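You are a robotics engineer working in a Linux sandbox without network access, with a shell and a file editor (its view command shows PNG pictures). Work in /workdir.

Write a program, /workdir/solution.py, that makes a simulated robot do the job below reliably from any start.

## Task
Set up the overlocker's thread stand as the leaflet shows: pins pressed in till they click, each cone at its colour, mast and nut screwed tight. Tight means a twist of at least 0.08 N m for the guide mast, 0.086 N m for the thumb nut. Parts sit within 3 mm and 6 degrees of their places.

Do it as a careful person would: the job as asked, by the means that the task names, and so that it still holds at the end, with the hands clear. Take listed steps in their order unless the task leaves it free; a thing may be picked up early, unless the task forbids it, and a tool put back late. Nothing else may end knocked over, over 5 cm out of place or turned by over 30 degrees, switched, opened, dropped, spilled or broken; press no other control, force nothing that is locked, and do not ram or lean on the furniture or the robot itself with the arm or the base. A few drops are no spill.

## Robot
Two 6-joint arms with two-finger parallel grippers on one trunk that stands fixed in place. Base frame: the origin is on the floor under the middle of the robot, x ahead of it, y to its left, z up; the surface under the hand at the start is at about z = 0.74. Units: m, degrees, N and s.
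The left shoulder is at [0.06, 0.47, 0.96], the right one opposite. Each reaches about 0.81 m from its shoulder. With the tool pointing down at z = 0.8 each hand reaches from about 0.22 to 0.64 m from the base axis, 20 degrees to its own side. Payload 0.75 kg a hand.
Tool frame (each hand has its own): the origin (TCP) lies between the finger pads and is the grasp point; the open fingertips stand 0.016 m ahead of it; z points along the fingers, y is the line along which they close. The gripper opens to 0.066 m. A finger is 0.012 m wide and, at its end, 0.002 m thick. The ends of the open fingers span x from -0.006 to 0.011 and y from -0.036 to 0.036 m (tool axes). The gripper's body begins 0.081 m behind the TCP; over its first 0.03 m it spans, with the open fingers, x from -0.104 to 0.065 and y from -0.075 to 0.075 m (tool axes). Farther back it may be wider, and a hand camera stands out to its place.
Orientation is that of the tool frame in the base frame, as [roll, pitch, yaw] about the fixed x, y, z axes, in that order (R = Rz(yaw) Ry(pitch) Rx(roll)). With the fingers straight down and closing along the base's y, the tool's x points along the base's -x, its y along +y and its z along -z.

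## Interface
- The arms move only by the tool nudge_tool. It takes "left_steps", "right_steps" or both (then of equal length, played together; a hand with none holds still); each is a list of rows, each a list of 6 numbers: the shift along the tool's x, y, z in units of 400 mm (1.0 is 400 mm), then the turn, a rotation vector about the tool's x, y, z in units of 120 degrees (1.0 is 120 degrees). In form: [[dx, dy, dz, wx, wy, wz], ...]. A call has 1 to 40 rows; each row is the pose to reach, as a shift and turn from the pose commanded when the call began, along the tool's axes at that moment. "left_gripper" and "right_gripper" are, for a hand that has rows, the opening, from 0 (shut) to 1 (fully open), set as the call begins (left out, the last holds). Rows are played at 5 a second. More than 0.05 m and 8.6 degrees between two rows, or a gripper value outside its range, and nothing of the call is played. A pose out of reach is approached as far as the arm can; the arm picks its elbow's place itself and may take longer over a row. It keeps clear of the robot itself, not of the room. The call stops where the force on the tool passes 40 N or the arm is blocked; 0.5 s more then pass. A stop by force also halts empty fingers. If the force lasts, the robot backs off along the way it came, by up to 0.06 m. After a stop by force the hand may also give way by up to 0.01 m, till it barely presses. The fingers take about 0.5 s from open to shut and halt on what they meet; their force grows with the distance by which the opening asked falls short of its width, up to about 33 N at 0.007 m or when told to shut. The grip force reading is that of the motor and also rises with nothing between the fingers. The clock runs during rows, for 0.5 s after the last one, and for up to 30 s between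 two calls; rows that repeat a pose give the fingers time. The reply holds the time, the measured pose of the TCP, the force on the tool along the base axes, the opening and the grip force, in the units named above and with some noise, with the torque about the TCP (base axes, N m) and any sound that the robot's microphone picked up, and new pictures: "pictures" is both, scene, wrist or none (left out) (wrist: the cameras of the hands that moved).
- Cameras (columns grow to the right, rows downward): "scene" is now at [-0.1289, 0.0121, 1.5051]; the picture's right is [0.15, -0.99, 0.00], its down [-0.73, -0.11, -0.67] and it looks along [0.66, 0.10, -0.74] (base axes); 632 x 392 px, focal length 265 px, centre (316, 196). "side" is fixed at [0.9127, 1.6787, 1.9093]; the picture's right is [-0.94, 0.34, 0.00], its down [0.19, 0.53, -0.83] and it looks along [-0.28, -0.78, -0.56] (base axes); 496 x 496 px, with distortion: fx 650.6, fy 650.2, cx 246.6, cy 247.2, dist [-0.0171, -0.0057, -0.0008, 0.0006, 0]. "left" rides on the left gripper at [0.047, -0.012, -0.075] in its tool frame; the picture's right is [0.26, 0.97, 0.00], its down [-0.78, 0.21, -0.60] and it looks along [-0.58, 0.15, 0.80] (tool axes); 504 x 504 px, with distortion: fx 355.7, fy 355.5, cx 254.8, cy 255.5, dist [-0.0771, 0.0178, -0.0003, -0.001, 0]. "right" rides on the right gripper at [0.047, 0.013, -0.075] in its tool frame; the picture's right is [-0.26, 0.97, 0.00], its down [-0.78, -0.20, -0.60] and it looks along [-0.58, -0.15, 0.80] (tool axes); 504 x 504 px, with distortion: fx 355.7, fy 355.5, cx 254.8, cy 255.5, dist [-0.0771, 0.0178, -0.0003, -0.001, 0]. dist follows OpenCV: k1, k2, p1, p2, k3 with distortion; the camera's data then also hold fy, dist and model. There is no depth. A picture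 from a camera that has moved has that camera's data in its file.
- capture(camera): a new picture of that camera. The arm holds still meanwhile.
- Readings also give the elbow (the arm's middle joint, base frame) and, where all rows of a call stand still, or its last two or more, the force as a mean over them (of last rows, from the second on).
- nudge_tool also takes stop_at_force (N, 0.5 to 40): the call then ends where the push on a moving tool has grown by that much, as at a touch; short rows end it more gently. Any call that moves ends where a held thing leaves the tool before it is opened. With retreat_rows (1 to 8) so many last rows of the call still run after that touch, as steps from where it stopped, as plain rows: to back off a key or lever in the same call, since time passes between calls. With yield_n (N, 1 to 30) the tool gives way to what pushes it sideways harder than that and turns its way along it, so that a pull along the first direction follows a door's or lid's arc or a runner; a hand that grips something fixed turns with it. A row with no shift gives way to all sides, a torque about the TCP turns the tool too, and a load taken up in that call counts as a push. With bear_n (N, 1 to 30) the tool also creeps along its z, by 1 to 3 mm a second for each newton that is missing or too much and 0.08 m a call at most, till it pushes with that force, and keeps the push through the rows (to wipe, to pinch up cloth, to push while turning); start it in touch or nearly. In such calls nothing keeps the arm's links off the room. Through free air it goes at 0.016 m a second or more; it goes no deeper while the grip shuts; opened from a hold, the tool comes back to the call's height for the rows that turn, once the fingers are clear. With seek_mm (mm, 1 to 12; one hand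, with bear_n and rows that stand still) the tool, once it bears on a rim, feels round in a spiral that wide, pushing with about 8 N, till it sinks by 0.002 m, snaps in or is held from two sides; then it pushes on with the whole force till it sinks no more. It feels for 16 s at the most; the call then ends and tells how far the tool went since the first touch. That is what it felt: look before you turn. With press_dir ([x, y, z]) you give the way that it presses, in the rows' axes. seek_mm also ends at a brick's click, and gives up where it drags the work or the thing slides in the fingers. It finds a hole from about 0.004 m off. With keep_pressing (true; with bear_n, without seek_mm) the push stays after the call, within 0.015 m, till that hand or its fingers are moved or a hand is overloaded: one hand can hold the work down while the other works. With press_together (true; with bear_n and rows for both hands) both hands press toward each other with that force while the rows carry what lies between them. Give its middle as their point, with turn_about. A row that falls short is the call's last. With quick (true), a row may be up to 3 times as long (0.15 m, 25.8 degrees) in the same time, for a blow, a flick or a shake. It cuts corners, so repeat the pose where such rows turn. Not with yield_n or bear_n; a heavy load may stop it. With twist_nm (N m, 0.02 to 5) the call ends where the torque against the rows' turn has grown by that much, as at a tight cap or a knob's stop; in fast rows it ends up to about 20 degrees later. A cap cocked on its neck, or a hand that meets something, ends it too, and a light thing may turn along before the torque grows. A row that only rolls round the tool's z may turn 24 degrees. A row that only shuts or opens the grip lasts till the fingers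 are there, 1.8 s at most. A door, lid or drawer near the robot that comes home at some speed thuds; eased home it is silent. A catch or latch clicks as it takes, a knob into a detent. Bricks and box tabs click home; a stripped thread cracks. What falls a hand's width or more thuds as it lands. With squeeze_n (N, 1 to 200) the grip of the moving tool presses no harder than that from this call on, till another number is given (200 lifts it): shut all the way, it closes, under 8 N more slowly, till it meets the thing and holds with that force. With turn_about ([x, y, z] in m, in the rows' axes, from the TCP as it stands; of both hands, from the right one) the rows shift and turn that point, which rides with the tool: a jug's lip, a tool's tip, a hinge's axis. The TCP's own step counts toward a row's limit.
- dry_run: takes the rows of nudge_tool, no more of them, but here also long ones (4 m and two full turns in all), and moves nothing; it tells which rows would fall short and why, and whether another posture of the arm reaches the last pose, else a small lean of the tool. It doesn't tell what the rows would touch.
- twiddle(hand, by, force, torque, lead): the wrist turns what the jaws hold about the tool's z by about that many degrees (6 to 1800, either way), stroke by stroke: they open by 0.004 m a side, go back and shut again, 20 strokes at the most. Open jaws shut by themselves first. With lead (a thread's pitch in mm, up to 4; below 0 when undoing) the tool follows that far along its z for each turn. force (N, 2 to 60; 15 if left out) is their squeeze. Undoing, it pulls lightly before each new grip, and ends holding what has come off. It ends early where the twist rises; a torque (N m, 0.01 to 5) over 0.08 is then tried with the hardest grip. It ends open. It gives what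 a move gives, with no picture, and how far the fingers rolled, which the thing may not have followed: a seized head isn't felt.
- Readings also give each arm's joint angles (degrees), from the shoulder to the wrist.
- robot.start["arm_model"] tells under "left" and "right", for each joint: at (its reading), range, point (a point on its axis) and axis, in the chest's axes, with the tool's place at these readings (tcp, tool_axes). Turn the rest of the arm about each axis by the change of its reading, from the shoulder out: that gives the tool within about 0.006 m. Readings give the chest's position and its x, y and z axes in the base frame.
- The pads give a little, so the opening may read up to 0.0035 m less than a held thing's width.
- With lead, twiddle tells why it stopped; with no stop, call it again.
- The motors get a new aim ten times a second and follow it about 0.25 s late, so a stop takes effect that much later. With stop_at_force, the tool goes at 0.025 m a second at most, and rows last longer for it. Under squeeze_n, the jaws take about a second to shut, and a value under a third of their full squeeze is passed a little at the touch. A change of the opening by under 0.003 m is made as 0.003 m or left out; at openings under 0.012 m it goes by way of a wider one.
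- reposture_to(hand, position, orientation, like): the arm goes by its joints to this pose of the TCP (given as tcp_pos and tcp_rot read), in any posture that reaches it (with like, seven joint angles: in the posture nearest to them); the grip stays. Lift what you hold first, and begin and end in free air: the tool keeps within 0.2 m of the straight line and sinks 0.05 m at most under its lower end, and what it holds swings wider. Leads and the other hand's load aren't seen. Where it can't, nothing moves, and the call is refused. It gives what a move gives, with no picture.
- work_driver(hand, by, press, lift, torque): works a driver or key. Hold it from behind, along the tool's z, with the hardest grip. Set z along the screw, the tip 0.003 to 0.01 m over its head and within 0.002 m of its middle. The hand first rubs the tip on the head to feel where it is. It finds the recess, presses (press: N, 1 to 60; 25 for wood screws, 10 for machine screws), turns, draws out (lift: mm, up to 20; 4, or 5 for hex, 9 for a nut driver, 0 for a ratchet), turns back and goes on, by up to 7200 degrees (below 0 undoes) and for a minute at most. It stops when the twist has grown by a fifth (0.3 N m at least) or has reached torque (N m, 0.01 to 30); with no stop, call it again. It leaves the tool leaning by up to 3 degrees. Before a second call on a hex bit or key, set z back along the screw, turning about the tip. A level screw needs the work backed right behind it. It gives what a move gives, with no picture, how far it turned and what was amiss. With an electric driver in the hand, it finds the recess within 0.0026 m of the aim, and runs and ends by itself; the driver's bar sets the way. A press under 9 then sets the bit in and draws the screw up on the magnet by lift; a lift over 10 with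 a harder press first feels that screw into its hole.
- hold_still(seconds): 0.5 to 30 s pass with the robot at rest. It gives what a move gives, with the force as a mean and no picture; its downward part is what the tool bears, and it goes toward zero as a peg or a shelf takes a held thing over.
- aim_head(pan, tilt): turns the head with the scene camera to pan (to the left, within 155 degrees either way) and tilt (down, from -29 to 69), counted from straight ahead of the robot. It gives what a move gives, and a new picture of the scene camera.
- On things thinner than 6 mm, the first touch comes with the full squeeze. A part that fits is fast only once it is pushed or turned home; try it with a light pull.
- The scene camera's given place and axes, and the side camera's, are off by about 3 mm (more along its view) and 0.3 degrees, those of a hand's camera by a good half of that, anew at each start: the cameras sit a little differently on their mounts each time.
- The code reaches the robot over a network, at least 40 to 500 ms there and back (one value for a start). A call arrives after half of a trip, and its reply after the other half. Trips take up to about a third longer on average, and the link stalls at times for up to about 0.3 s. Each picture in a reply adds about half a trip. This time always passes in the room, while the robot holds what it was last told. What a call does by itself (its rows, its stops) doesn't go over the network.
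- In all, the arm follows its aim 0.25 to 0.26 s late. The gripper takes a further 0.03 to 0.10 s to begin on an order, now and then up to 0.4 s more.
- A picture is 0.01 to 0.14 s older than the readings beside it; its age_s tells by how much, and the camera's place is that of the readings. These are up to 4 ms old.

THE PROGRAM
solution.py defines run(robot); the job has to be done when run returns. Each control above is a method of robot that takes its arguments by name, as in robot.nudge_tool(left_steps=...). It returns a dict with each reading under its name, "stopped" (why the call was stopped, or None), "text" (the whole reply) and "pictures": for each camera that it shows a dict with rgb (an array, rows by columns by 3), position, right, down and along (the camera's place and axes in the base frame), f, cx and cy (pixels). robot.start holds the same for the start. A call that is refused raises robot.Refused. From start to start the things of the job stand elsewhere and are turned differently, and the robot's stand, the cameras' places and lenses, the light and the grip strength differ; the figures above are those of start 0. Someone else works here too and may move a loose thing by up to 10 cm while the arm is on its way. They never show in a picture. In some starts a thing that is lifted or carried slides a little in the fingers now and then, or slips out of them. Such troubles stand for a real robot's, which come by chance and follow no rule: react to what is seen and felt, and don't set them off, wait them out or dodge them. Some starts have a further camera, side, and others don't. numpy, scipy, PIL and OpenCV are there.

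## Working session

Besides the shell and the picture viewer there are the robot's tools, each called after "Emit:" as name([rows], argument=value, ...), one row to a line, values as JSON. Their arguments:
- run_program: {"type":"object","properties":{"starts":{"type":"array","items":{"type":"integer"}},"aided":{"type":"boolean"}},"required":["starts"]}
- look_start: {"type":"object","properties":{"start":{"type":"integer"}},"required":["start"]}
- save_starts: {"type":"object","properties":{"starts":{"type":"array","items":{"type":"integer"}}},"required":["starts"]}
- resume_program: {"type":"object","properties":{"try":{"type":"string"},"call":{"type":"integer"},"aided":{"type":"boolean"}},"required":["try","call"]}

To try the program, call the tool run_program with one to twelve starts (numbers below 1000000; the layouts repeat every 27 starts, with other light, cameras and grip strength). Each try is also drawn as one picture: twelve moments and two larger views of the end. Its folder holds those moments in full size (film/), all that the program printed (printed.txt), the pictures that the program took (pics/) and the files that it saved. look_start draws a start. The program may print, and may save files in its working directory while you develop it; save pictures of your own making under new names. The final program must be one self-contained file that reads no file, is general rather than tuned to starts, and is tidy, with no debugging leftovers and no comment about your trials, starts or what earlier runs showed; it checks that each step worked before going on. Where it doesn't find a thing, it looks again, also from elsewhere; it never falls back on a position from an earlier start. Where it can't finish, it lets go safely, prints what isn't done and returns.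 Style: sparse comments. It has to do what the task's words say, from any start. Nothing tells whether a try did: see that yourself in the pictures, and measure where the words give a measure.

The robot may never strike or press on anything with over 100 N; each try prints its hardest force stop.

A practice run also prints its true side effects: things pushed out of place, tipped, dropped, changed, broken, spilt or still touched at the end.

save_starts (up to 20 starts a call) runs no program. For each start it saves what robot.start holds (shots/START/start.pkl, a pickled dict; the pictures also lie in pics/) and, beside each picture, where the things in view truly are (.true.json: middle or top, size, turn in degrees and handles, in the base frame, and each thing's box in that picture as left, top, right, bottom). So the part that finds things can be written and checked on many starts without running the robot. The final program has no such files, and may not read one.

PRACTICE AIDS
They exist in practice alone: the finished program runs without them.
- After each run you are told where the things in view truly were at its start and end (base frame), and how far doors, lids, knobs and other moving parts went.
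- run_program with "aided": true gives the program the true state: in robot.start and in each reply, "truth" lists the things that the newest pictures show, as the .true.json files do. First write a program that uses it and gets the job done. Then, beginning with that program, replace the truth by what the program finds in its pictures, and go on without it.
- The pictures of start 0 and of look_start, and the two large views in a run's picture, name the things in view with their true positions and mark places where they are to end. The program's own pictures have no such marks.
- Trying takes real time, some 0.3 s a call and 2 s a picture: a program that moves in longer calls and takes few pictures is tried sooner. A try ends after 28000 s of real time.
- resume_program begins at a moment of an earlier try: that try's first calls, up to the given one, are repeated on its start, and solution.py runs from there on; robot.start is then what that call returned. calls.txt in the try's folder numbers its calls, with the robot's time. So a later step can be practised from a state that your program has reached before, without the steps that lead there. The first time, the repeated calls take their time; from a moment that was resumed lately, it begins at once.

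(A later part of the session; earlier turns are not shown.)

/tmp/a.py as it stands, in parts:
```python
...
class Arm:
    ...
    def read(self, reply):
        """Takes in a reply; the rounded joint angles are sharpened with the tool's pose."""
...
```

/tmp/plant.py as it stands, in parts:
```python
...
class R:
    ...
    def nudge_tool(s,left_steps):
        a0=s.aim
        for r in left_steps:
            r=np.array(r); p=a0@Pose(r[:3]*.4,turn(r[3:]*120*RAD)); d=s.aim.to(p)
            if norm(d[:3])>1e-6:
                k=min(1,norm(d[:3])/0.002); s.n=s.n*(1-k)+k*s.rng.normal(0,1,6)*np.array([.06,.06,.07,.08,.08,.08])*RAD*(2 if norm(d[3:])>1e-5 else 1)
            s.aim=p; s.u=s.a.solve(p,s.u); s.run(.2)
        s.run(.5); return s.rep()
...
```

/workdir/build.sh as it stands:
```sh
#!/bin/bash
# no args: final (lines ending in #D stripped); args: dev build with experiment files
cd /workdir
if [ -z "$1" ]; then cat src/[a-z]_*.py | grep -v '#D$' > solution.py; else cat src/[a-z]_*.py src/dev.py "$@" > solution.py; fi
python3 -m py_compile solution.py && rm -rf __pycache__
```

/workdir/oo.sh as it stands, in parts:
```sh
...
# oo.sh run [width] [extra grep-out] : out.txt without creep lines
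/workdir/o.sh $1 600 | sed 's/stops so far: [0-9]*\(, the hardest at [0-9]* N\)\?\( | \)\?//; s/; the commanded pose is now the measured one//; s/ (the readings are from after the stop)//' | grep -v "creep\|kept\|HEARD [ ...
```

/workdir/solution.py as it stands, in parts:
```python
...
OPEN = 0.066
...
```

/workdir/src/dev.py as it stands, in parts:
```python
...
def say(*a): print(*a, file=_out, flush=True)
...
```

```bash
cd /workdir && for d in runs/060_* runs/059_* runs/056_*; do echo "== $d"; grep -A0 "stroke\|'mast'" $d/out.txt | sed 's/np.float64//g' | awk '/stroke/{l=$0; if ($NF>0) print substr(l,1,120); next} {i=index($0,"[("); print "      " substr($0,i,120)}' ; done 2>/dev/null | head -120
```

```text
== runs/060_start76
      [('mast', [449.0, 262.0, 746.0], 0), ('pin', [449.0, 310.0, 746.0], 0), ('pin', [448.0, 350.0, 746.0], 0), ('pin', [448.
      --
      --
      --
  stroke 150 [-1.41 -0.28 -0.69] 0.0209 -0.15 101 [ 0.05 -1.4  -0.84] 1
      [('uide', 79.0, 8), ('mast', -4.0, 0), (' nut', -20.0, 0)]
      --
  stroke 24 [ 0.48 -1.43 -0.74] 0.0209 -0.18 -13 [ 0.06 -1.19 -0.71] 2
      [('uide', 79.0, 8), ('mast', -5.0, 0), (' nut', -20.0, 0)]
      --
      --
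      --
      --
      --
      --
      --
      --
  stroke 99 [ 1.1   0.6  22.75] 0.0292 -0.2 -53 [-0.59 -0.37 -1.62] 1
      [('uide', -110.0, 0), ('mast', -6.0, 0), (' nut', -39.0, 0)]
      --
  stroke 24 [-0.93 -0.4  -1.47] 0.0292 -0.18 -22 [-0.52 -0.47 -1.36] 2
      [('uide', -108.0, 0), ('mast', -4.0, 0), (' nut', -37.0, 0)]
== runs/060_start77
      [('mast', [646.0, 176.0, 746.0], 0), ('pin', [639.0, 264.0, 746.0], 0), ('pin', [636.0, 304.0, 746.0], 0), ('pin', [632.
      --
      --
  stroke 150 [-0.27  0.94 -6.12] 0.0208 -0.17 99 [ 0.08  0.55 -0.45] 1
      [('uide', 89.0, 8), ('mast', -99.0, 0), (' nut', 109.0, 0)]
      --
  stroke 24 [ 0.19  1.13 -0.62] 0.0208 -0.19 -16 [-0.85  0.75 -0.51] 2
      [('uide', 89.0, 8), ('mast', -99.0, 0), (' nut', 109.0, 0)]
      --
      --
      --
      --
      --
      --
      --
      --
      --
  stroke 99 [-0.86 -1.54 20.59] 0.0286 -0.11 -6 [-0.96  1.45  1.65] 1
      [('uide', 72.0, 0), ('mast', -99.0, 0), (' nut', -67.0, 0)]
      --
  stroke 24 [-0.46  0.66  1.5 ] 0.0286 -0.11 -4 [-1.09  1.42  1.22] 2
      [('uide', 72.0, 0), ('mast', -99.0, 0), (' nut', -67.0, 0)]
== runs/060_start78
      [('mast', [633.0, 276.0, 746.0], 0), ('pin', [645.0, 363.0, 746.0], 1), ('pin', [650.0, 402.0, 746.0], 1), ('pin', [654.
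      --
      --
      --
  stroke 150 [-1.85  1.49 -5.18] 0.0211 -0.2 89 [ 0.32  0.31 -0.8 ] 1
      [('uide', -74.0, 0), ('mast', -128.0, 0), (' nut', -125.0, 0)]
      --
  stroke 24 [ 0.39  0.33 -0.7 ] 0.0207 -0.22 -13 [ 0.31  0.2  -0.7 ] 2
      [('uide', -74.0, 0), ('mast', -131.0, 0), (' nut', -125.0, 0)]
      --
      --
      --
      --
      --
      --
      --
  stroke 99 [ 0.24 -0.12 22.27] 0.0285 -0.08 26 [ 0.33  0.67 -1.18] 1
      [('uide', -68.0, 0), ('mast', -131.0, 0), (' nut', 11.0, 0)]
      --
  stroke 24 [ 0.41  0.62 -0.78] 0.0292 -0.11 -20 [ 0.8   0.41 -0.96] 2
      [('uide', -68.0, 0), ('mast', -131.0, 0), (' nut', 10.0, 0)]
== runs/060_start79
      [('mast', [497.0, 378.0, 746.0], 0), ('pin', [518.0, 504.0, 746.0], 0), ('pin', [511.0, 465.0, 746.0], 0), ('pin', [525.
      --
      --
  stroke 150 [-1.26  0.74 -4.72] 0.0211 -0.16 99 [-0.55  0.37 -5.15] 1
      [('uide', -87.0, 0), ('mast', 87.0, 0), (' nut', 57.0, 0)]
      --
  stroke 24 [-1.09 -0.05 -4.94] 0.0211 -0.19 -21 [-1.02  0.16 -5.02] 2
      [('uide', -87.0, 0), ('mast', 86.0, 0), (' nut', 57.0, 0)]
      --
      --
      --
      --
      --
      --
      --
      --
  stroke 99 [-0.34  0.54 21.7 ] 0.029 -0.09 57 [-0.7   2.65 -0.96] 1
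      [('uide', -93.0, 0), ('mast', 84.0, 0), (' nut', 140.0, 0)]
      --
  stroke 24 [-1.    1.39 -0.6 ] 0.0284 -0.14 -11 [-1.31  0.51 -0.87] 2
      [('uide', -93.0, 0), ('mast', 84.0, 0), (' nut', 133.0, 0)]
== runs/060_start80
      [('mast', [605.0, 200.0, 746.0], 0), ('pin', [594.0, 247.0, 746.0], 0), ('pin', [575.0, 325.0, 746.0], 0), ('pin', [566.
      --
      --
  stroke 150 [-0.44  1.48 -4.92] 0.0207 -0.17 98 [-0.79 -0.11 -5.51] 1
      [('uide', -81.0, 0), ('mast', -73.0, 0), (' nut', -168.0, 0)]
      --
  stroke 24 [-0.8  -0.39 -5.1 ] 0.0207 -0.16 -19 [-0.53  0.1  -5.18] 2
      [('uide', -81.0, 0), ('mast', -75.0, 0), (' nut', -168.0, 0)]
      --
      --
      --
      --
      --
      --
      --
  stroke 99 [-0.17  0.38 20.82] 0.0286 -0.07 -67 [-0.98 -0.51 -0.24] 1
      [('uide', -1.0, 0), ('mast', -77.0, 0), (' nut', 14.0, 0)]
      --
  stroke 24 [-0.57  0.23 -0.18] 0.0286 -0.16 -8 [-0.19  0.28 -0.02] 2
      [('uide', -1.0, 0), ('mast', -77.0, 0), (' nut', 15.0, 0)]
== runs/060_start81
      [('mast', [599.0, 321.0, 746.0], 0), ('pin', [576.0, 363.0, 746.0], 1), ('pin', [522.0, 469.0, 746.0], 0), ('pin', [558.
      --
      --
  stroke 150 [-1.71  0.63 -5.05] 0.021 -0.17 94 [-0.44  0.32 -5.65] 1
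      [('uide', -85.0, 11), ('mast', -91.0, 0), (' nut', 167.0, 0)]
      --
  stroke 24 [-0.36  0.08 -5.63] 0.021 -0.18 -19 [-0.28  0.39 -5.68] 2
      [('uide', -85.0, 11), ('mast', -93.0, 0), (' nut', 167.0, 0)]
```

```bash
cd /workdir && sed -n '225,330p' runs/063_start108/calls.txt | head -5; ls runs/063_start108/pics | grep png | sed 's/_.*//' | sort -n | uniq | tr '\n' ' '; awk '{d=$2-p; p=$2; if (d>4.2) printf "%s:%.1f ", $1, d}' runs/063_start108/calls.txt
```

```text
225 598.8 s nudge_tool
226 601.1 s nudge_tool
227 603.4 s nudge_tool
228 610.6 s nudge_tool
229 615.5 s nudge_tool
000 004 006 009 011 014 017 020 023 026 030 035 063 067 072 074 092 095 118 122 162 165 177 203 206 209 222 252 255 258 271 301 305 307 320 354 357 370 372 395 403 406 418 420 439 448 451 464 466 487 495 498 511 513 535 545 548 558 568 580 599 603 614 634 638 657 659 661 663 665 667 671 675 686 706 709 721 740 743 745 757 759 761 779 787 791 802 821 824 828 854 876 897 918 935 951 967 984 1006 14:9.3 16:5.3 18:6.1 20:8.9 23:18.3 24:7.7 44:4.4 46:5.0 48:8.1 49:6.9 51:6.3 52:8.8 54:6.6 68:5.1 69:5.4 71:8.5 96:5.6 105:7.1 109:6.9 113:6.9 117:6.9 121:6.0 129:8.8 131:7.0 141:7.8 142:5.1 168:6.7 171:4.4 182:5.0 183:6.3 213:6.8 214:4.6 216:4.4 228:7.2 229:4.9 259:5.4 260:8.4 262:5.0 273:7.7 308:8.7 309:4.4 320:8.1 321:4.9 355:7.1 366:4.8 367:4.7 398:5.7 399:7.3 410:7.8 411:4.7 443:5.1 444:4.2 454:9.0 456:4.5 491:7.0 492:5.1 502:8.0 510:4.9 511:4.5 522:4.6 523:5.3 544:4.2 545:6.8 555:8.4 579:8.2 594:5.3 598:4.7 610:5.3 611:5.1 612:5.0 614:7.6 625:7.4 648:4.2 649:5.8 659:4.8 681:5.0 682:7.0 684:5.0 694:6.2 727:16.3 728:6.9 738:8.5 739:4.5 763:4.7 776:7.1 804:7.1 828:6.9 834:4.6 845:7.0 865:6.5 897:5.1 914:4.9 931:4.6 
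```

```bash
cd /workdir && cat src/g_hands.py; sed -n 1,140p src/b_arm.py
```

```text
# ---------------------------------------------------------------- moving

class Hands:
    """Plays motions and keeps the arms' state up to date."""

    def __init__(self, robot):
        self.robot = robot
        self.left, self.right = self.arms = [Arm(name, robot.start) for name in ("left", "right")]
        self.reply, self.snaps = robot.start, 0

    def other(self, arm):
        return self.left if arm is self.right else self.right

    def take(self, reply):
        self.reply = reply
        self.snaps += "snap" in reply["text"]
        for arm in self.arms:
            before = arm.q
            arm.read(reply)
            arm.wound = np.clip(arm.wound - arm.q + before, -arm.band(), arm.band())
            if arm.held:
                arm.held.pose = arm.pose() @ arm.hold

    def send(self, poses, **options):
        """Plays rows to the given commanded poses. Returns whether the call was stopped or fell short."""
        self.take(self.robot.nudge_tool(**{arm.name + "_steps": arm.steps(p) for arm, p in poses.items()}, **options))
        stopped = bool(self.reply["stopped"]) or "out of reach" in self.reply["text"]
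        for arm, p in poses.items():
            arm.aim = p[-1]
            if stopped:
                arm.lose_aim()
        if "left the tool" in self.reply["text"] and any(arm.held for arm in poses):
            self.take(self.robot.hold_still(seconds=1.5))
        for arm in self.arms:
            if arm.held and arm.opening < 0.45 * arm.held.width(HANDLING[arm.held.kind].height):
                part, arm.held = arm.held, None
                part.pose = flat(*part.pose.p[:2], part.pose.yaw)
                raise Trouble(f"the {part} has slipped out of the fingers")
        return stopped

    def play(self, commands, **options):
        """Sends joint commands, a list for each arm. Returns whether it stopped early."""
        poses = {arm: arm.rows(c) for arm, c in commands.items()}
        n = max(map(len, poses.values()))
        poses = {arm: p + p[-1:] * (n - len(p)) for arm, p in poses.items()}
        return any(self.send({arm: p[k:k + 40] for arm, p in poses.items()}, **options) for k in range(0, n, 40))

    def follow(self, paths, learn=True, rest=3, **options):
        """Runs joint paths with sag and friction allowed for."""
        led = {arm: arm.lead(path) for arm, path in paths.items()}
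        stopped = self.play({arm: c + c[-1:] * rest for arm, (c, _) in led.items()}, **options)
        for arm, path in paths.items():
            arm.wound = np.where(led[arm][1], 0.9 * arm.way * arm.band(), arm.wound)
            if learn and not stopped:
                arm.learn(path[-1], led[arm][1])
        return stopped

    def shift(self, arm, by, rows=2):
        """Moves the commanded pose without turning it. How the joints follow shows how far they are wound up."""
        before, arm.wound = arm.q, arm.wound + arm.led_by(by)
        if self.send({arm: [arm.aim.moved(by)] * rows}):
            raise Trouble("the hand was stopped")
        seen = np.clip((arm.q - before) / np.expm1((0.5 + 0.2 * rows) / CREEP), -arm.band(), arm.band())
        arm.wound += (seen - arm.wound) * np.where(abs(arm.q - before) > 0.11 * RAD, 1, 0.5 * (rows > 2))

    def creep(self, arm, point, goal, way, beyond=0.0, fine=False):
        """Leads a point of the tool along a way to the goal and the distance beyond, in steps that each undo the drift of the last.

        It ends early where the point is held up. Returns how far the point is past the goal."""
        owed, patience = 0, 5
        for _ in range(40):
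            miss = goal - arm.pose()(point)
            ahead = miss @ way
            drift = miss - way * ahead
            note("      creep", miss * 1e3, round(owed * 1e3, 1), arm.force)  #D
            if ahead + beyond < 0.0005 or owed > 0.004 + max(ahead, 0) or owed > 0.0012 and arm.force[2] > 10:
                break
            step, rows = min(ahead + beyond, np.clip(0.5 * (ahead - 0.002), 0.002, 0.003)), 2
            if fine and -0.0015 < ahead < 0.0045:
                step, rows = 0.0009, 14
                if patience and 0.0008 < ahead < 0.002 and norm(drift) > 0.0003:
                    step, patience = 0, patience - 1
            self.shift(arm, arm.shift_for(point, 0.9 * drift + way * step, way, 0.5 + 0.2 * rows), rows)
            owed = max(0.9 * owed + step - ahead + (goal - arm.pose()(point)) @ way, 0)
        return (arm.pose()(point) - goal) @ way

    def grip(self, arm, width, wait=4, **options):
        self.send({arm: [arm.aim] * wait}, **{arm.name + "_gripper": min(width / OPEN, 1.0)}, **options)

    def look(self, *arms):
        """Views from the hands' cameras, with the readings of the same moment."""
        self.send({arm: [arm.aim] for arm in arms}, pictures="wrist")
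        return [View(self.reply["pictures"][arm.name], arm, self.other(arm)) for arm in arms]

    def regain_aim(self, arm, q):
        """Goes to the joint angles by an absolute command, so that the commanded pose is known again."""
        pose = arm.chain(q)[0]
        self.take(self.robot.reposture_to(hand=arm.name, position=pose.p.tolist(), like=np.insert(q / RAD, 2, 0).tolist(),
                                          orientation=Rotation.from_matrix(pose.R).as_euler("xyz", degrees=True).tolist()))
        arm.aim, arm.unsure = pose, False
        arm.bias[0] = 0


# ---------------------------------------------------------------- arms

UPPER_ARM = np.array([0.05955, 0.0, 0.3])
FOREARM = 0.3
WRIST = 0.2
FLANGE = np.array([[0.0, 0, 1], [0, 1, 0], [-1, 0, 0]])
JOINT_LOW = np.array([-120, -70, 24, -150, -95, -170]) * RAD
JOINT_HIGH = np.array([120, 68, 160, 150, 118, 170]) * RAD
OPEN = 0.066
PAD = np.array([0.004, 0.0, 0.0135])
# Corners of a finger, with y counted from its tip; then the hand's body as boxes.
FINGER = np.array([(x, y, z) for z, xs, ys in ((0.016, (-0.001, 0.009), (0, 0.002)), (-0.03, (-0.022, 0.02), (0.005, 0.02)),
                                               (-0.042, (-0.029, 0.028), (0.006, 0.026)), (-0.075, (-0.029, 0.028), (0.006, 0.03)))
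                   for x in xs for y in ys])
BODY = np.array([[(-0.024, -0.075, -0.1), (0.024, 0.075, -0.072)], [(0.02, -0.028, -0.1), (0.066, 0.028, -0.066)],
                 [(-0.116, -0.028, -0.14), (-0.02, 0.028, -0.092)], [(-0.04, -0.032, -0.23), (0.03, 0.032, -0.09)]])
STIFFNESS = np.array([170, 120, 330, 80, 110, 12])
# Each joint's sag, its lag after a move and its dead band: a fixed part, and a part per metre of the hand's lever.
SAG = np.array([[0, -0.25, 0.29, 0, 0, 0], [0, 3.34, 0.29, 5.6, 3.4, 0]]) * RAD
FRICTION = np.array([[0.1, 0.28, 0.42, 0.13, 0.23, 0.19], [0, 1.72, 0, 0, 0, 0]]) * RAD
DEAD_BAND = np.array([[0.14, 0.4, 0.5, 0.13, 0.22, 0.19], [0, 1.8, 0, 0, 0, 0]]) * RAD
# Within its dead band a joint still creeps toward its command, with this time constant.
CREEP = np.array([11, 36, 8.5, 25, 10, 25])
# Calibration of an arm: joint offsets, then shift and turn of the camera, then of the arm's foot.
CAL_SPREAD = np.r_[np.array([0.5, 0.5, 0.6, 1.8, 1.8, 1.8]) * RAD,
                   [0.002] * 3, [0.2 * RAD] * 3, [0.002] * 3, [0.3 * RAD] * 3]


class Arm:
    """Kinematics of one arm. Joint angles are always as read; poses are true ones unless called read."""

    def __init__(self, name, start):
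        self.name = name
        self.side = 1 if name == "left" else -1
        self.shoulder = np.array(start["arm_model"][name]["point"][1]) + start["chest position"]
        self.shoulder = self.shoulder.round(3)
        self.cal = np.zeros(18)
        self.read(start)
        self.aim = self.chain(self.q)[0]
        self.mount = self.aim.inv() @ camera_pose(start["pictures"][name])
        self.bias, self.way, self.wound, self.unsure = np.zeros((2, 6)), np.zeros(6), np.zeros(6), True
        self.held = self.hold = self.drift = None
        self.failed = []
        self.wood = np.array([0.26, -0.36])

    def chain(self, q):
        """Nominal tool pose, and the joints' places and axes."""
        s = self.side
        R1 = rz(-s * q[0])
        R2 = R1 @ ry(q[1])
        R3 = R2 @ ry(q[2] - np.pi / 2)
        R4 = R3 @ rx(-s * q[3])
        R5 = R4 @ ry(q[4])
        R6 = R5 @ rx(-s * q[5])
        elbow = self.shoulder + R2 @ UPPER_ARM
        wrist = elbow + R3[:, 0] * FOREARM
        places = np.array([self.shoulder, self.shoulder, elbow, wrist, wrist, wrist])
        axes = np.array([-s * UP, R1[:, 1], R1[:, 1], -s * R3[:, 0], R4[:, 1], -s * R5[:, 0]])
        return Pose(wrist + R6[:, 0] * WRIST, R6 @ FLANGE), places, axes

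    def jacobian(self, q, point):
        _, places, axes = self.chain(q)
        return np.hstack([cross(axes, point - places), axes]).T

    def foot(self):
        return Pose(self.shoulder + self.cal[12:15], turn(self.cal[15:])) @ Pose(-self.shoulder)

    def pose(self, q=None):
        return self.foot() @ self.chain((self.q if q is None else q) + self.cal[:6])[0]

    def lens(self):
        return self.mount.moved(self.cal[6:9], self.cal[9:12])

    def camera(self, q=None):
        return self.pose(q) @ self.lens()

    def camera_jacobian(self, q):
        tool = self.pose(q)
        p = tool(self.lens().p)
        J = np.zeros((6, 18))
        J[:, :6] = self.jacobian(q + self.cal[:6], p)
        J[:3, 6:9] = J[3:, 9:12] = tool.R
        J[:3, 12:15] = J[3:, 15:] = np.eye(3)
        J[:3, 15:] = cross(np.eye(3), p - self.shoulder).T
        return J

    def solve(self, pose, near=None):
        """Joint angles that put the tool at the pose, or None."""
        pose = self.foot().inv() @ pose
        d = pose.p - pose.axis * WRIST - self.shoulder
        heading, out, far, upper = np.arctan2(d[1], d[0]), np.hypot(d[0], d[1]), norm(d), norm(UPPER_ARM)
        c = (upper ** 2 + far ** 2 - FOREARM ** 2) / (2 * upper * far)
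        if c >= 1:
            return None
        q1 = np.pi / 2 - np.arctan2(d[2], out) - np.arccos(c) - np.arctan2(UPPER_ARM[0], UPPER_ARM[2])
        elbow = ry(q1) @ UPPER_ARM
        dip = np.arctan2(elbow[2] - d[2], out - elbow[0])
        M = (rz(heading) @ ry(dip)).T @ pose.R @ FLANGE.T
        q3, q4, q5 = np.arctan2(M[1, 0], -M[2, 0]), np.arccos(np.clip(M[0, 0], -1, 1)), np.arctan2(M[0, 1], M[0, 2])
        s = self.side
        q = np.array([-s * heading, q1, dip + np.pi / 2 - q1, -s * q3, q4, -s * q5]) - self.cal[:6]
        if near is not None:
            q[[3, 5]] = near[[3, 5]] + wrap(q[[3, 5]] - near[[3, 5]])
        return q if (q > JOINT_LOW).all() and (q < JOINT_HIGH).all() else None

    def read(self, reply):
        """Takes in a reply; the rounded joint angles are sharpened with the tool's pose."""
        n = self.name
        q = np.delete(reply[n + "_joint angles"], 2) * RAD
        told = Pose(reply[n + "_tcp_pos"], Rotation.from_euler("xyz", reply[n + "_tcp_rot"], degrees=True).as_matrix())
        weight = np.r_[[3.5] * 3, [0.8] * 3]
        J = self.jacobian(q, told.p) * weight[:, None]
        self.q = q + np.linalg.solve(J.T @ J + np.eye(6), J.T @ (self.chain(q)[0].to(told) * weight))
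        self.opening = reply[n + "_opening"]
        self.force = np.array(reply[n + "_contact_force"])

    def heading(self, point):
        return np.arctan2(point[1] - self.shoulder[1], point[0] - self.shoulder[0])

    def aimed(self, point, heading, tilt, distance, roll=0.0, above=0.0):
        """Tool pose from which the camera sees the point at that distance, just clear of the fingertips."""
        R = tool_axes(heading, tilt, roll)
        sight = unit(np.array([0.0, 0.0, 0.016]) - self.mount.p + [0.03 + above, self.mount.p[1] * 0.6, 0])
        return Pose(point - R @ (self.mount.p + sight * distance), R)

    def line(self, goal, step=0.02, q=None):
        """Joint angles along a straight line to the goal, or None."""
        q = self.q if q is None else q
        start = self.pose(q)
        d = start.to(goal)
        n = int(max(norm(d[:3]) / step, norm(d[3:]) / (5 * RAD))) + 1
        path = []
        for k in range(1, n + 1):
            nxt = self.solve(start.toward(goal, k / n), q)
            if nxt is None or np.abs(nxt - q).max() > 25 * RAD:
                return None
            path.append(q := nxt)
        return path

    def sweep(self, goal, q=None, step=0.035):
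```

```bash
cd /workdir && sed -n 1,174p src/h_room.py | grep -v '#D$'; sed -n 200,260p src/h_room.py | grep -v '#D$'; cat tools/j0.py tools/j4.py
```

```text
# ---------------------------------------------------------------- knowing the table

SURVEY = np.array([[-19, -40, 115, 2, 86, -101], [-10, -39, 105, 1, 99, -99], [-6, -7, 97, 6, 108, -30],
                   [34, 9, 70, 15, 110, 19], [47, 13, 74, -13, 86, 62], [66, -23, 94, -7, 80, 114]]) * RAD
HOME = np.array([10, -35, 110, 0, 90, 0]) * RAD
KIT = [("mast", None, 1), ("pin", None, 4), ("holder", None, 4), *[("cone", c, 1) for c in COLOURS],
       ("guide", None, 1), ("nut", None, 1)]


def depth_in(mask):
    return cv2.distanceTransform(mask.astype(np.uint8), cv2.DIST_L2, 5) * CELL


def off_base(pose, points):
    """Distance of points from the outline of the base at the pose."""
    return norm(np.maximum(np.abs(pose.inv()(points)[..., :2]) - [0.15, 0.06], 0))


class Room(Hands):
    """Knows where everything is, and moves the hands among it."""

    def __init__(self, robot):
        super().__init__(robot)
        self.base, self.parts = None, []
        self.fixed, self.clear, self.rack = np.array([[0, 0, 0, 0.01]]), None, None
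        self.rng = np.random.default_rng(1)

    def free_arms(self):
        return [arm for arm in self.arms if arm.held is None]

    def loose(self, kind=None, colour=None):
        return [p for p in self.parts if p.seat is None and kind in (None, p.kind) and colour in (None, p.colour)]

    def seated(self, kind):
        return {p.slot: p for p in self.parts if p.seat is not None and p.kind == kind}

    def set_base(self, pose):
        self.base.pose = pose
        for part in self.parts:
            if part.seat is not None:
                part.pose = pose @ part.seat

    def balls(self, *without):
        return np.vstack([self.fixed] + [p.balls() for p in [self.base, *self.parts] if p is not None and p not in without])

    def other_balls(self, arm):
        other = self.other(arm)
        return arm_balls(other, other.q)

    def space(self, arm, touch=(), without=(), alone=False):
        balls = self.balls(arm.held, *touch, *without)
        if not alone:
            balls = np.vstack([balls, self.other_balls(arm)])
        return Space(arm, balls, np.vstack([np.zeros((0, 4))] + [p.balls() for p in touch]))

    def move(self, arm, goal, opening=None, touch=()):
        """Goes round everything to a tool pose."""
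        load, arm.drift = None if arm.held is None else arm.held.balls(arm.hold), None
        path = self.space(arm, touch).route(goal, max(arm.opening, opening or 0), load)
        if self.follow({arm: path}, **({} if opening is None else {arm.name + "_gripper": opening / OPEN})):
            raise Trouble("the arm was stopped on its way")

    def go_home(self, arm):
        if arm.held is None and np.abs(arm.q - HOME).max() > 5 * RAD:
            self.move(arm, arm.pose(HOME))

    def line(self, arm, goal, step=0.012, **options):
        path = arm.line(goal, step)
        if path is None:
            raise Trouble("a place is out of reach")
        return self.follow({arm: path}, **options)

    def look_from(self, postures):
        """Pictures from postures high over the table, each arm on its own side."""
        views = []
        for joints in zip(*postures.values()):
            if len(joints) == 1 and self.space(*postures).gap(joints[0], OPEN) < 0.03:
                continue
            paths = {arm: self.space(arm, alone=len(postures) == 2).route(arm.pose(q), arm.opening)
                     for arm, q in zip(postures, joints)}
            if len(paths) == 2 and crossing(paths):
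                for arm, q in zip(postures, joints):
                    self.move(arm, arm.pose(q))
            elif self.follow(paths):
                raise Trouble("the arm was stopped on its way")
            views += self.look(*postures)
        return views

    def postures_over(self, arm, point, n):
        """High postures that look at the point, as unlike each other as calibration wants them."""
        options = []
        for _ in range(3000):
            x, y, heading, tilt, distance, roll = self.rng.uniform([-0.03, -0.03, -0.7, -0.2, 0.3, -1.6],
                                                                   [0.03, 0.03, 0.7, 0.95, 0.55, 1.6])
            pose = arm.aimed(point + [x, y, 0.02], arm.heading(point) + heading, tilt, distance, roll)
            q, hand = arm.solve(pose), pose(HAND_BALLS[:, :3])
            if q is not None and strain(q) < 6 and abs(q[5]) < 2.2 and 1.03 < pose.p[2] < 1.16 and hand[:, 2].min() > 1.05 \
                    and min(pose.p[1] * arm.side, (hand[:, 1] * arm.side).min()) > 0.07:
                options.append((q, arm.camera_jacobian(q) / np.repeat([0.0005, 0.0015], 3)[:, None]))
            if len(options) > 120:
                break
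        doubt, chosen = np.diag(CAL_SPREAD ** 2), []
        for _ in range(n if options else 0):
            q, J = max(options, key=lambda option: np.linalg.slogdet(np.eye(6) + option[1] @ doubt @ option[1].T)[1])
            doubt = np.linalg.inv(np.linalg.inv(doubt) + J.T @ J)
            chosen.append(q)
        return sorted(chosen, key=lambda q: abs(q[5] - arm.q[5])) or [HOME] * n

    def rise(self):
        """The free hands let go of whatever they touch, and go up and home."""
        for arm in sorted(self.free_arms(), key=lambda arm: -arm.pose().p[2]):
            if arm.opening < OPEN - 0.002:
                self.grip(arm, arm.opening + 0.012, 3)
                space, back = self.space(arm), arm.line(arm.pose() @ Pose(-UP * APPROACH))
                if back and space.gap(arm.q, arm.opening) < min(0.015, space.gap(back[-1], arm.opening)):
                    self.follow({arm: back})
            self.go_home(arm)
            if arm.opening < OPEN - 0.002:
                self.grip(arm, OPEN, 1)

    def sight(self, views):
        """Calibrates the arms on the base. Returns its pose, and how often the less lucky hand has seen it."""
        pose, fits = None, []
        for _ in range(2):
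            fits = [(view, pose and sight_base(view, pose) or sight_base(view)) for view in views]
            fits = [(view, fit) for view, fit in fits if fit]
            if fits:
                pose = calibrate(self.arms, [(view, view.pose.inv() @ fit.pose, fit.info) for view, fit in fits],
                                 pose or flat(*fits[0][1].pose.p[:2], fits[0][1].pose.yaw))
                for view in views:
                    view.update()
        return pose, min(sum(view.arm is arm for view, _ in fits) for arm in self.arms)

    def first_look(self):
        for arm in self.arms:
            self.regain_aim(arm, SURVEY[0])
        views = self.look(*self.arms) + self.look_from({arm: SURVEY[1:] for arm in self.arms})
        for arm in self.arms:
            arm.wood = np.median(np.vstack([tint_of(table_tones(view)) for view in views if view.arm is arm]), 0)
        pose = self.sight(views)[0]
        for _ in range(4):
            point = pose.p if pose else np.r_[self.rng.uniform([0.35, -0.12], [0.55, 0.12]), TABLE]
            views += self.look_from({arm: self.postures_over(arm, point, 4) for arm in self.arms})
            pose, count = self.sight(views)
            if count >= 4:
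                self.base = Part("base", pose)
                self.take_stock(views)
                return self.map_table(views)
        raise Trouble("the base is not to be seen")

    def unhidden(self, part):
        """The part's model without the edges that other things hide."""
        balls = placed(part.pose.inv(), self.balls(part, *[arm.held for arm in self.arms]))

        def model(eye):
            kind, edges = part.model(eye)
            return kind, edges[~hidden(eye, edges[:, :3], balls)]
        return model

    def sitting(self, part, views):
        """The fit of a part on its seat, where it may not be quite home; None if it isn't there."""
        views, model = nearest_views(part, views, 4), self.unhidden(part)
        if not views:
            return None
        changes = lattice((Z, 0.01, 0.002), (ROLL, 0.045, 0.015), (PITCH, 0.045, 0.015)) + Z * 0.004
        fit = Fit(model, views, search(model, views, part.pose, changes)[0], np.r_[0.002, 0.002, 0.003, [0.03] * 3], (4, 2.5))
        if part.kind == "guide" and fit.share < 0.5:
            fit = self.fit_guide(part, views)
        miss = part.pose.to(fit.pose)
        return fit if fit.count > 12 and fit.share > 0.4 and norm(miss[:2]) < 0.005 else None

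                return

    def find_base(self, views=()):
        """Finds the base again, with all that is on it. Returns the views."""
        self.rise()
        views = list(views)
        for n in (1 if views else 2, 2, 3):
            views += self.look_from({arm: self.postures_over(arm, self.base.pose.p, n) for arm in self.free_arms()})
            rim = self.base.pose(BASE_RIM[:, :3])
            near = sorted(views, key=lambda view: norm(view.pose.p - self.base.pose.p) - shown(view, rim).mean())[:4]
            guesses = [self.base.pose] + [g for g in base_guesses(views) if abs(wrap(g.yaw - self.base.pose.yaw)) < np.pi / 2]
            model, spread = self.unhidden(self.base), np.array([0.03, 0.03, 0, 0, 0, 0.2])
            fit = max((Fit(model, near, guess, spread, (16, 8, 4, 2.5)) for guess in guesses), key=lambda fit: fit.count)
            if fit.count > 80 and fit.share > 0.4:
                self.set_base(fit.pose)
                return views
        raise Trouble("the base is not to be seen")

    def look_round(self):
        """Finds everything anew, with more looks at the places where something has changed."""
        places = [part.pose.p for part in self.loose()]
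        self.rise()
        for arm in self.free_arms():
            self.regain_aim(arm, HOME)
        views = self.find_base(self.look_from({arm: SURVEY for arm in self.free_arms()}))
        for extra in range(3):
            self.check_seats(views)
            self.take_stock(views)
            complete = len(self.parts) == sum(n for _, _, n in KIT)
            if extra == 2 or complete and (extra or not any(part.fallen and part.kind in RODS for part in self.loose())):
                break
            upright = [part.pose.p for part in self.loose() if not part.fallen]
            point = max(places or [self.base.pose.p], key=lambda place: min([norm(place - p) for p in upright] + [1]))
            point = point * [1, 1, 0] + np.r_[self.rng.normal(0, 0.05, 2), TABLE]
            views += self.look_from({arm: self.postures_over(arm, point, 2) for arm in self.free_arms()})

    def floor(self, kind, point):
        """The height over the table at which a part stands at the point."""
        if self.rack is None:
            return RACK_FLOOR * (kind in RODS)
        away = norm((self.rack - point)[:, :2]).min(initial=1)
        if away < 0.03:
            return RACK_FLOOR if kind in RODS and away < 0.008 else RACK_TOP
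        return BASE_TOP * (off_base(self.base.pose, point) == 0)

    def take_stock(self, views):
        self.parts = [p for p in self.parts if p.seat is not None or any(p is arm.held for arm in self.arms)]
        for kind, colour, n in KIT:
            guesses = candidates(views, kind, colour, n + 4) if self.count(kind, colour) < n else []
            if kind != "guide":
                guesses = [(score, pose.moved(UP * self.floor(kind, pose.p))) for score, pose in guesses]
            self.enlist(views, kind, colour, n, guesses, 0.55 if self.rack is not None else 0)
        for kind, colour, n in KIT:
            if self.count(kind, colour) < n and self.rack is not None and kind != "guide":
                open_ = (depth_in(depth_in(~self.clear) < 0.05) > 0.056) & (GRID[..., 0] > PLATFORM[0] + 0.015)
                for part in self.parts:
                    open_ &= norm((GRID - part.middle)[..., :2]) > 0.02
                self.enlist(views, kind, colour, n, strays(views, kind, colour, open_), 0.4)
def main(robot):
    J = Job(robot)
    for arm in J.arms: J.regain_aim(arm, SURVEY[0])
    for k in range(2):
        v = J.look(*J.arms); say(len(v), J.reply['clock'], [(x.pose.p - J.reply['pictures'][x.arm.name]['position']) * 1e3 for x in v])
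        v = J.look(J.left); say(list(J.reply['pictures']), J.reply['clock'])
    a = J.left; P = Pose((0.45, 0.15, 0.95), tool_axes(a.heading([0.45, 0.15]), 35 * RAD))
    J.follow({a: a.sweep(a.solve(P.moved(UP * 0.03)))})
    for fine in (False, True):
        J.follow({a: a.line(P.moved(UP * 0.022), 0.008)}); J.look(a); J.follow({a: a.line(P.moved(UP * 0.012), 0.008)})
        say(J.creep(a, PAD, P(PAD), -UP, 0.004 * fine, fine), J.reply['clock'])
def main(robot):
    J = Job(robot); loop(J, until=lambda w: 'put' in w); J.look_round(); say('SMOKE OK', len(J.parts))
```

```bash
cd /workdir && cmp solution.py bak/final_061.py && echo same
cat > tools/e108.py <<'E'
def yaws(robot):
    out = {}
    for cam in ('scene', 'side', 'left'):
        try: r = robot.capture(camera=cam)
        except Exception: continue
        for t in r['truth']:
            if t['name'] in ('guide mast', 'thumb nut', 'thread guide', 'stand base'): out[t['name'][-4:]] = t['yaw']
        if len(out) == 4: break
    return out
def turn_by(robot, deg, step, **kw):
    n = int(abs(deg) / step) + 1
    return robot.nudge_tool(left_steps=[[0, 0, 0, 0, 0, deg / 120 * min(k / n, 1)] for k in range(1, n + 2)], **kw)
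def show(robot, tag, r):
    say(tag, 'q6', r['left_joint angles'][-1], 'M', r['left_moment'], 'op', r['left_opening'], 'gf', r['left_grasp_force'], yaws(robot))
def main(robot):
    show(robot, 'start', robot.start)
    r = turn_by(robot, 198, 10, twist_nm=0.12); show(robot, 'stroke', r); say(r['text'])
    r = robot.nudge_tool(left_steps=[[0] * 6] * 2, left_gripper=0.046 / OPEN); show(robot, 'open', r)
E
./build.sh tools/e108.py && echo built
```

```text
same
built
```

Emit:
resume_program(try="063_start108", call=930, aided=true)

```text
start 108: the program ran to its end; ended at 2208 s after 5 calls; force stops 0; side effects: none; picture: runs/064_start108/film.png
truly, at the start (base frame, m): stand base middle [0.416, 0.091, 0.756], turned -89.0 degrees; cone holder middle [0.255, 0.361, 0.757], turned 75.0 degrees; overlock cone middle [0.638, -0.231, 0.792], turned 67.0 degrees; cone holder middle [0.59, 0.125, 0.757], turned -62.0 degrees; overlock cone middle [0.37, -0.193, 0.792], turned -140.0 degrees; cone holder middle [0.271, 0.171, 0.757], turned -123.0 degrees; overlock cone middle [0.393, -0.352, 0.792], turned 162.0 degrees; cone holder middle [0.264, -0.054, 0.757], turned 76.0 degrees; overlock cone middle [0.516, -0.202, 0.792], turned 60.0 degrees; thread guide middle [0.368, 0.443, 0.753], turned -85.0 degrees; spool pin middle [0.52, 0.47, 0.791], turned -62.0 degrees; spool pin middle [0.539, 0.435, 0.791], turned -62.0 degrees; spool pin middle [0.557, 0.399, 0.791], turned -62.0 degrees; spool pin middle [0.576, 0.364, 0.791], turned -62.0 degrees; guide mast middle [0.598, 0.322, 0.858], turned -62.0 degrees; thumb nut middle [0.274, -0.198, 0.75], turned 167.0 degrees
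truly, at the end (base frame, m): stand base middle [0.379, 0.13, 0.756], turned -79.0 degrees; cone holder middle [0.384, 0.021, 0.775], turned -112.0 degrees; overlock cone middle [0.343, 0.233, 0.814], turned 147.0 degrees; cone holder middle [0.343, 0.233, 0.775], turned 172.0 degrees; overlock cone middle [0.355, 0.163, 0.814], turned 17.0 degrees; cone holder middle [0.369, 0.092, 0.775], turned -114.0 degrees; overlock cone middle [0.369, 0.091, 0.814], turned 39.0 degrees; cone holder middle [0.357, 0.162, 0.775], turned -160.0 degrees; overlock cone middle [0.383, 0.021, 0.814], turned 42.0 degrees; thread guide middle [0.394, 0.135, 0.964], turned -86.0 degrees; spool pin middle [0.343, 0.233, 0.789], turned 167.0 degrees; spool pin middle [0.357, 0.163, 0.79], turned -133.0 degrees; spool pin middle [0.37, 0.092, 0.789], turned -77.0 degrees; spool pin middle [0.383, 0.021, 0.789], turned -88.0 degrees; guide mast middle [0.42, 0.138, 0.87], turned -131.0 degrees; thumb nut middle [0.42, 0.138, 0.98], turned -132.0 degrees
```

```bash
cd /workdir && cat runs/064_start108/out.txt
```

```text
start q6 100.7 M [-0.2, -0.27, 0.0] op 0.0285 gf 12.7 {'base': -79.0, 'uide': -79.0, 'mast': -125.0, ' nut': 44.0}
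    HEARD 2 stopped in row 19 (left hand): the torque grew by the amount asked; the commanded pose is now the measured one
stroke q6 -76.9 M [0.13, -0.01, -0.12] op 0.0286 gf 13.4 {'base': -79.0, 'uide': -86.0, 'mast': -131.0, ' nut': -132.0}
clock: 2206.5
left_tcp_pos: [0.4223, 0.139, 0.9976]
left_tcp_rot: [179.2, -2.4, 59.7]
left_contact_force: [0.7, 0.9, -0.1]
left_moment: [0.13, -0.01, -0.12]
left_opening: 0.0286
left_grasp_force: 13.4
left_joint angles: [43.4, 27.2, 0.0, 63.4, -2.5, 89.2, -76.9]
left_elbow: [0.198, 0.3391, 1.2]
right_tcp_pos: [0.2708, -0.4333, 1.1226]
right_tcp_rot: [-179.6, 15.0, -170.3]
right_contact_force: [0.2, -0.4, 0.0]
right_moment: [0.02, 0.01, 0.01]
right_opening: 0.0659
right_grasp_force: 0.0
right_joint angles: [10.5, -35.9, 0.0, 110.9, -0.6, 90.0, 0.7]
right_elbow: [-0.066, -0.4929, 1.238]
left joints allow a turn about the tool's z of: [90.0, -250.0]
chest position: [0.0, 0.0001, 0.9598]
chest axes: [[1.0, 0.0, 0.0], [0.0, 1.0, 0.0], [0.0, 0.0, 1.0]]
head pan, tilt: [15.6, 44.7]
stopped in row 19 (left hand): the torque grew by the amount asked; the commanded pose is now the measured one
open q6 -76.5 M [0.14, 0.06, -0.01] op 0.0466 gf 0.1 {'base': -79.0, 'uide': -86.0, 'mast': -131.0, ' nut': -132.0}
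```

```bash
cd /workdir
python3 - <<'E'
s=open('tools/e108.py').read()
s=s[:s.index('def main')]
open('tools/e108c.py','w').write(s)
open('tools/e108.py','w').write('''def main(robot):
    r = turn_by(robot, 120, 10); show(robot, 'fast', r)
    for k in range(26):
        r = robot.nudge_tool(left_steps=[[0, 0, 0, 0, 0, 3 / 120]] * 3); show(robot, 'step %d' % (120 + 3 * k + 3), r)
        if r['left_moment'][2] < -0.3: break
    for k in range(30):
        r = robot.nudge_tool(left_steps=[[0, 0, 0, 0, 0, -3 / 120]] * 3); show(robot, 'back %d' % (3 * k + 3), r)
''')
E
./build.sh tools/e108c.py tools/e108.py && echo built
```

```text
built
```

Emit:
resume_program(try="063_start108", call=930, aided=true)

```text
start 108: the program ran to its end; ended at 2298 s after 114 calls; force stops 0; side effects: cone knob is still touched; picture: runs/065_start108/film.png
truly, at the start (base frame, m): stand base middle [0.416, 0.091, 0.756], turned -89.0 degrees; cone holder middle [0.255, 0.361, 0.757], turned 75.0 degrees; overlock cone middle [0.638, -0.231, 0.792], turned 67.0 degrees; cone holder middle [0.59, 0.125, 0.757], turned -62.0 degrees; overlock cone middle [0.37, -0.193, 0.792], turned -140.0 degrees; cone holder middle [0.271, 0.171, 0.757], turned -123.0 degrees; overlock cone middle [0.393, -0.352, 0.792], turned 162.0 degrees; cone holder middle [0.264, -0.054, 0.757], turned 76.0 degrees; overlock cone middle [0.516, -0.202, 0.792], turned 60.0 degrees; thread guide middle [0.368, 0.443, 0.753], turned -85.0 degrees; spool pin middle [0.52, 0.47, 0.791], turned -62.0 degrees; spool pin middle [0.539, 0.435, 0.791], turned -62.0 degrees; spool pin middle [0.557, 0.399, 0.791], turned -62.0 degrees; spool pin middle [0.576, 0.364, 0.791], turned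 -62.0 degrees; guide mast middle [0.598, 0.322, 0.858], turned -62.0 degrees; thumb nut middle [0.274, -0.198, 0.75], turned 167.0 degrees
truly, at the end (base frame, m): stand base middle [0.381, 0.129, 0.756], turned -80.0 degrees; cone holder middle [0.384, 0.02, 0.775], turned -112.0 degrees; overlock cone middle [0.346, 0.233, 0.814], turned 147.0 degrees; overlock cone middle [0.358, 0.163, 0.814], turned 16.0 degrees; cone holder middle [0.371, 0.091, 0.775], turned -115.0 degrees; overlock cone middle [0.371, 0.091, 0.814], turned 38.0 degrees; cone holder middle [0.359, 0.162, 0.775], turned -161.0 degrees; overlock cone middle [0.384, 0.02, 0.814], turned 41.0 degrees; thread guide middle [0.396, 0.135, 0.964], turned -86.0 degrees; guide mast middle [0.423, 0.137, 0.87], turned -131.0 degrees; thumb nut middle [0.422, 0.137, 0.98], turned -131.0 degrees; guide rest middle [0.361, 0.386, 0.746], turned -99.0 degrees; pin block middle [0.561, 0.392, 0.754], turned -62.0 degrees; leaflet middle [0.789, 0.17, 0.873], turned -85.0 degrees
```

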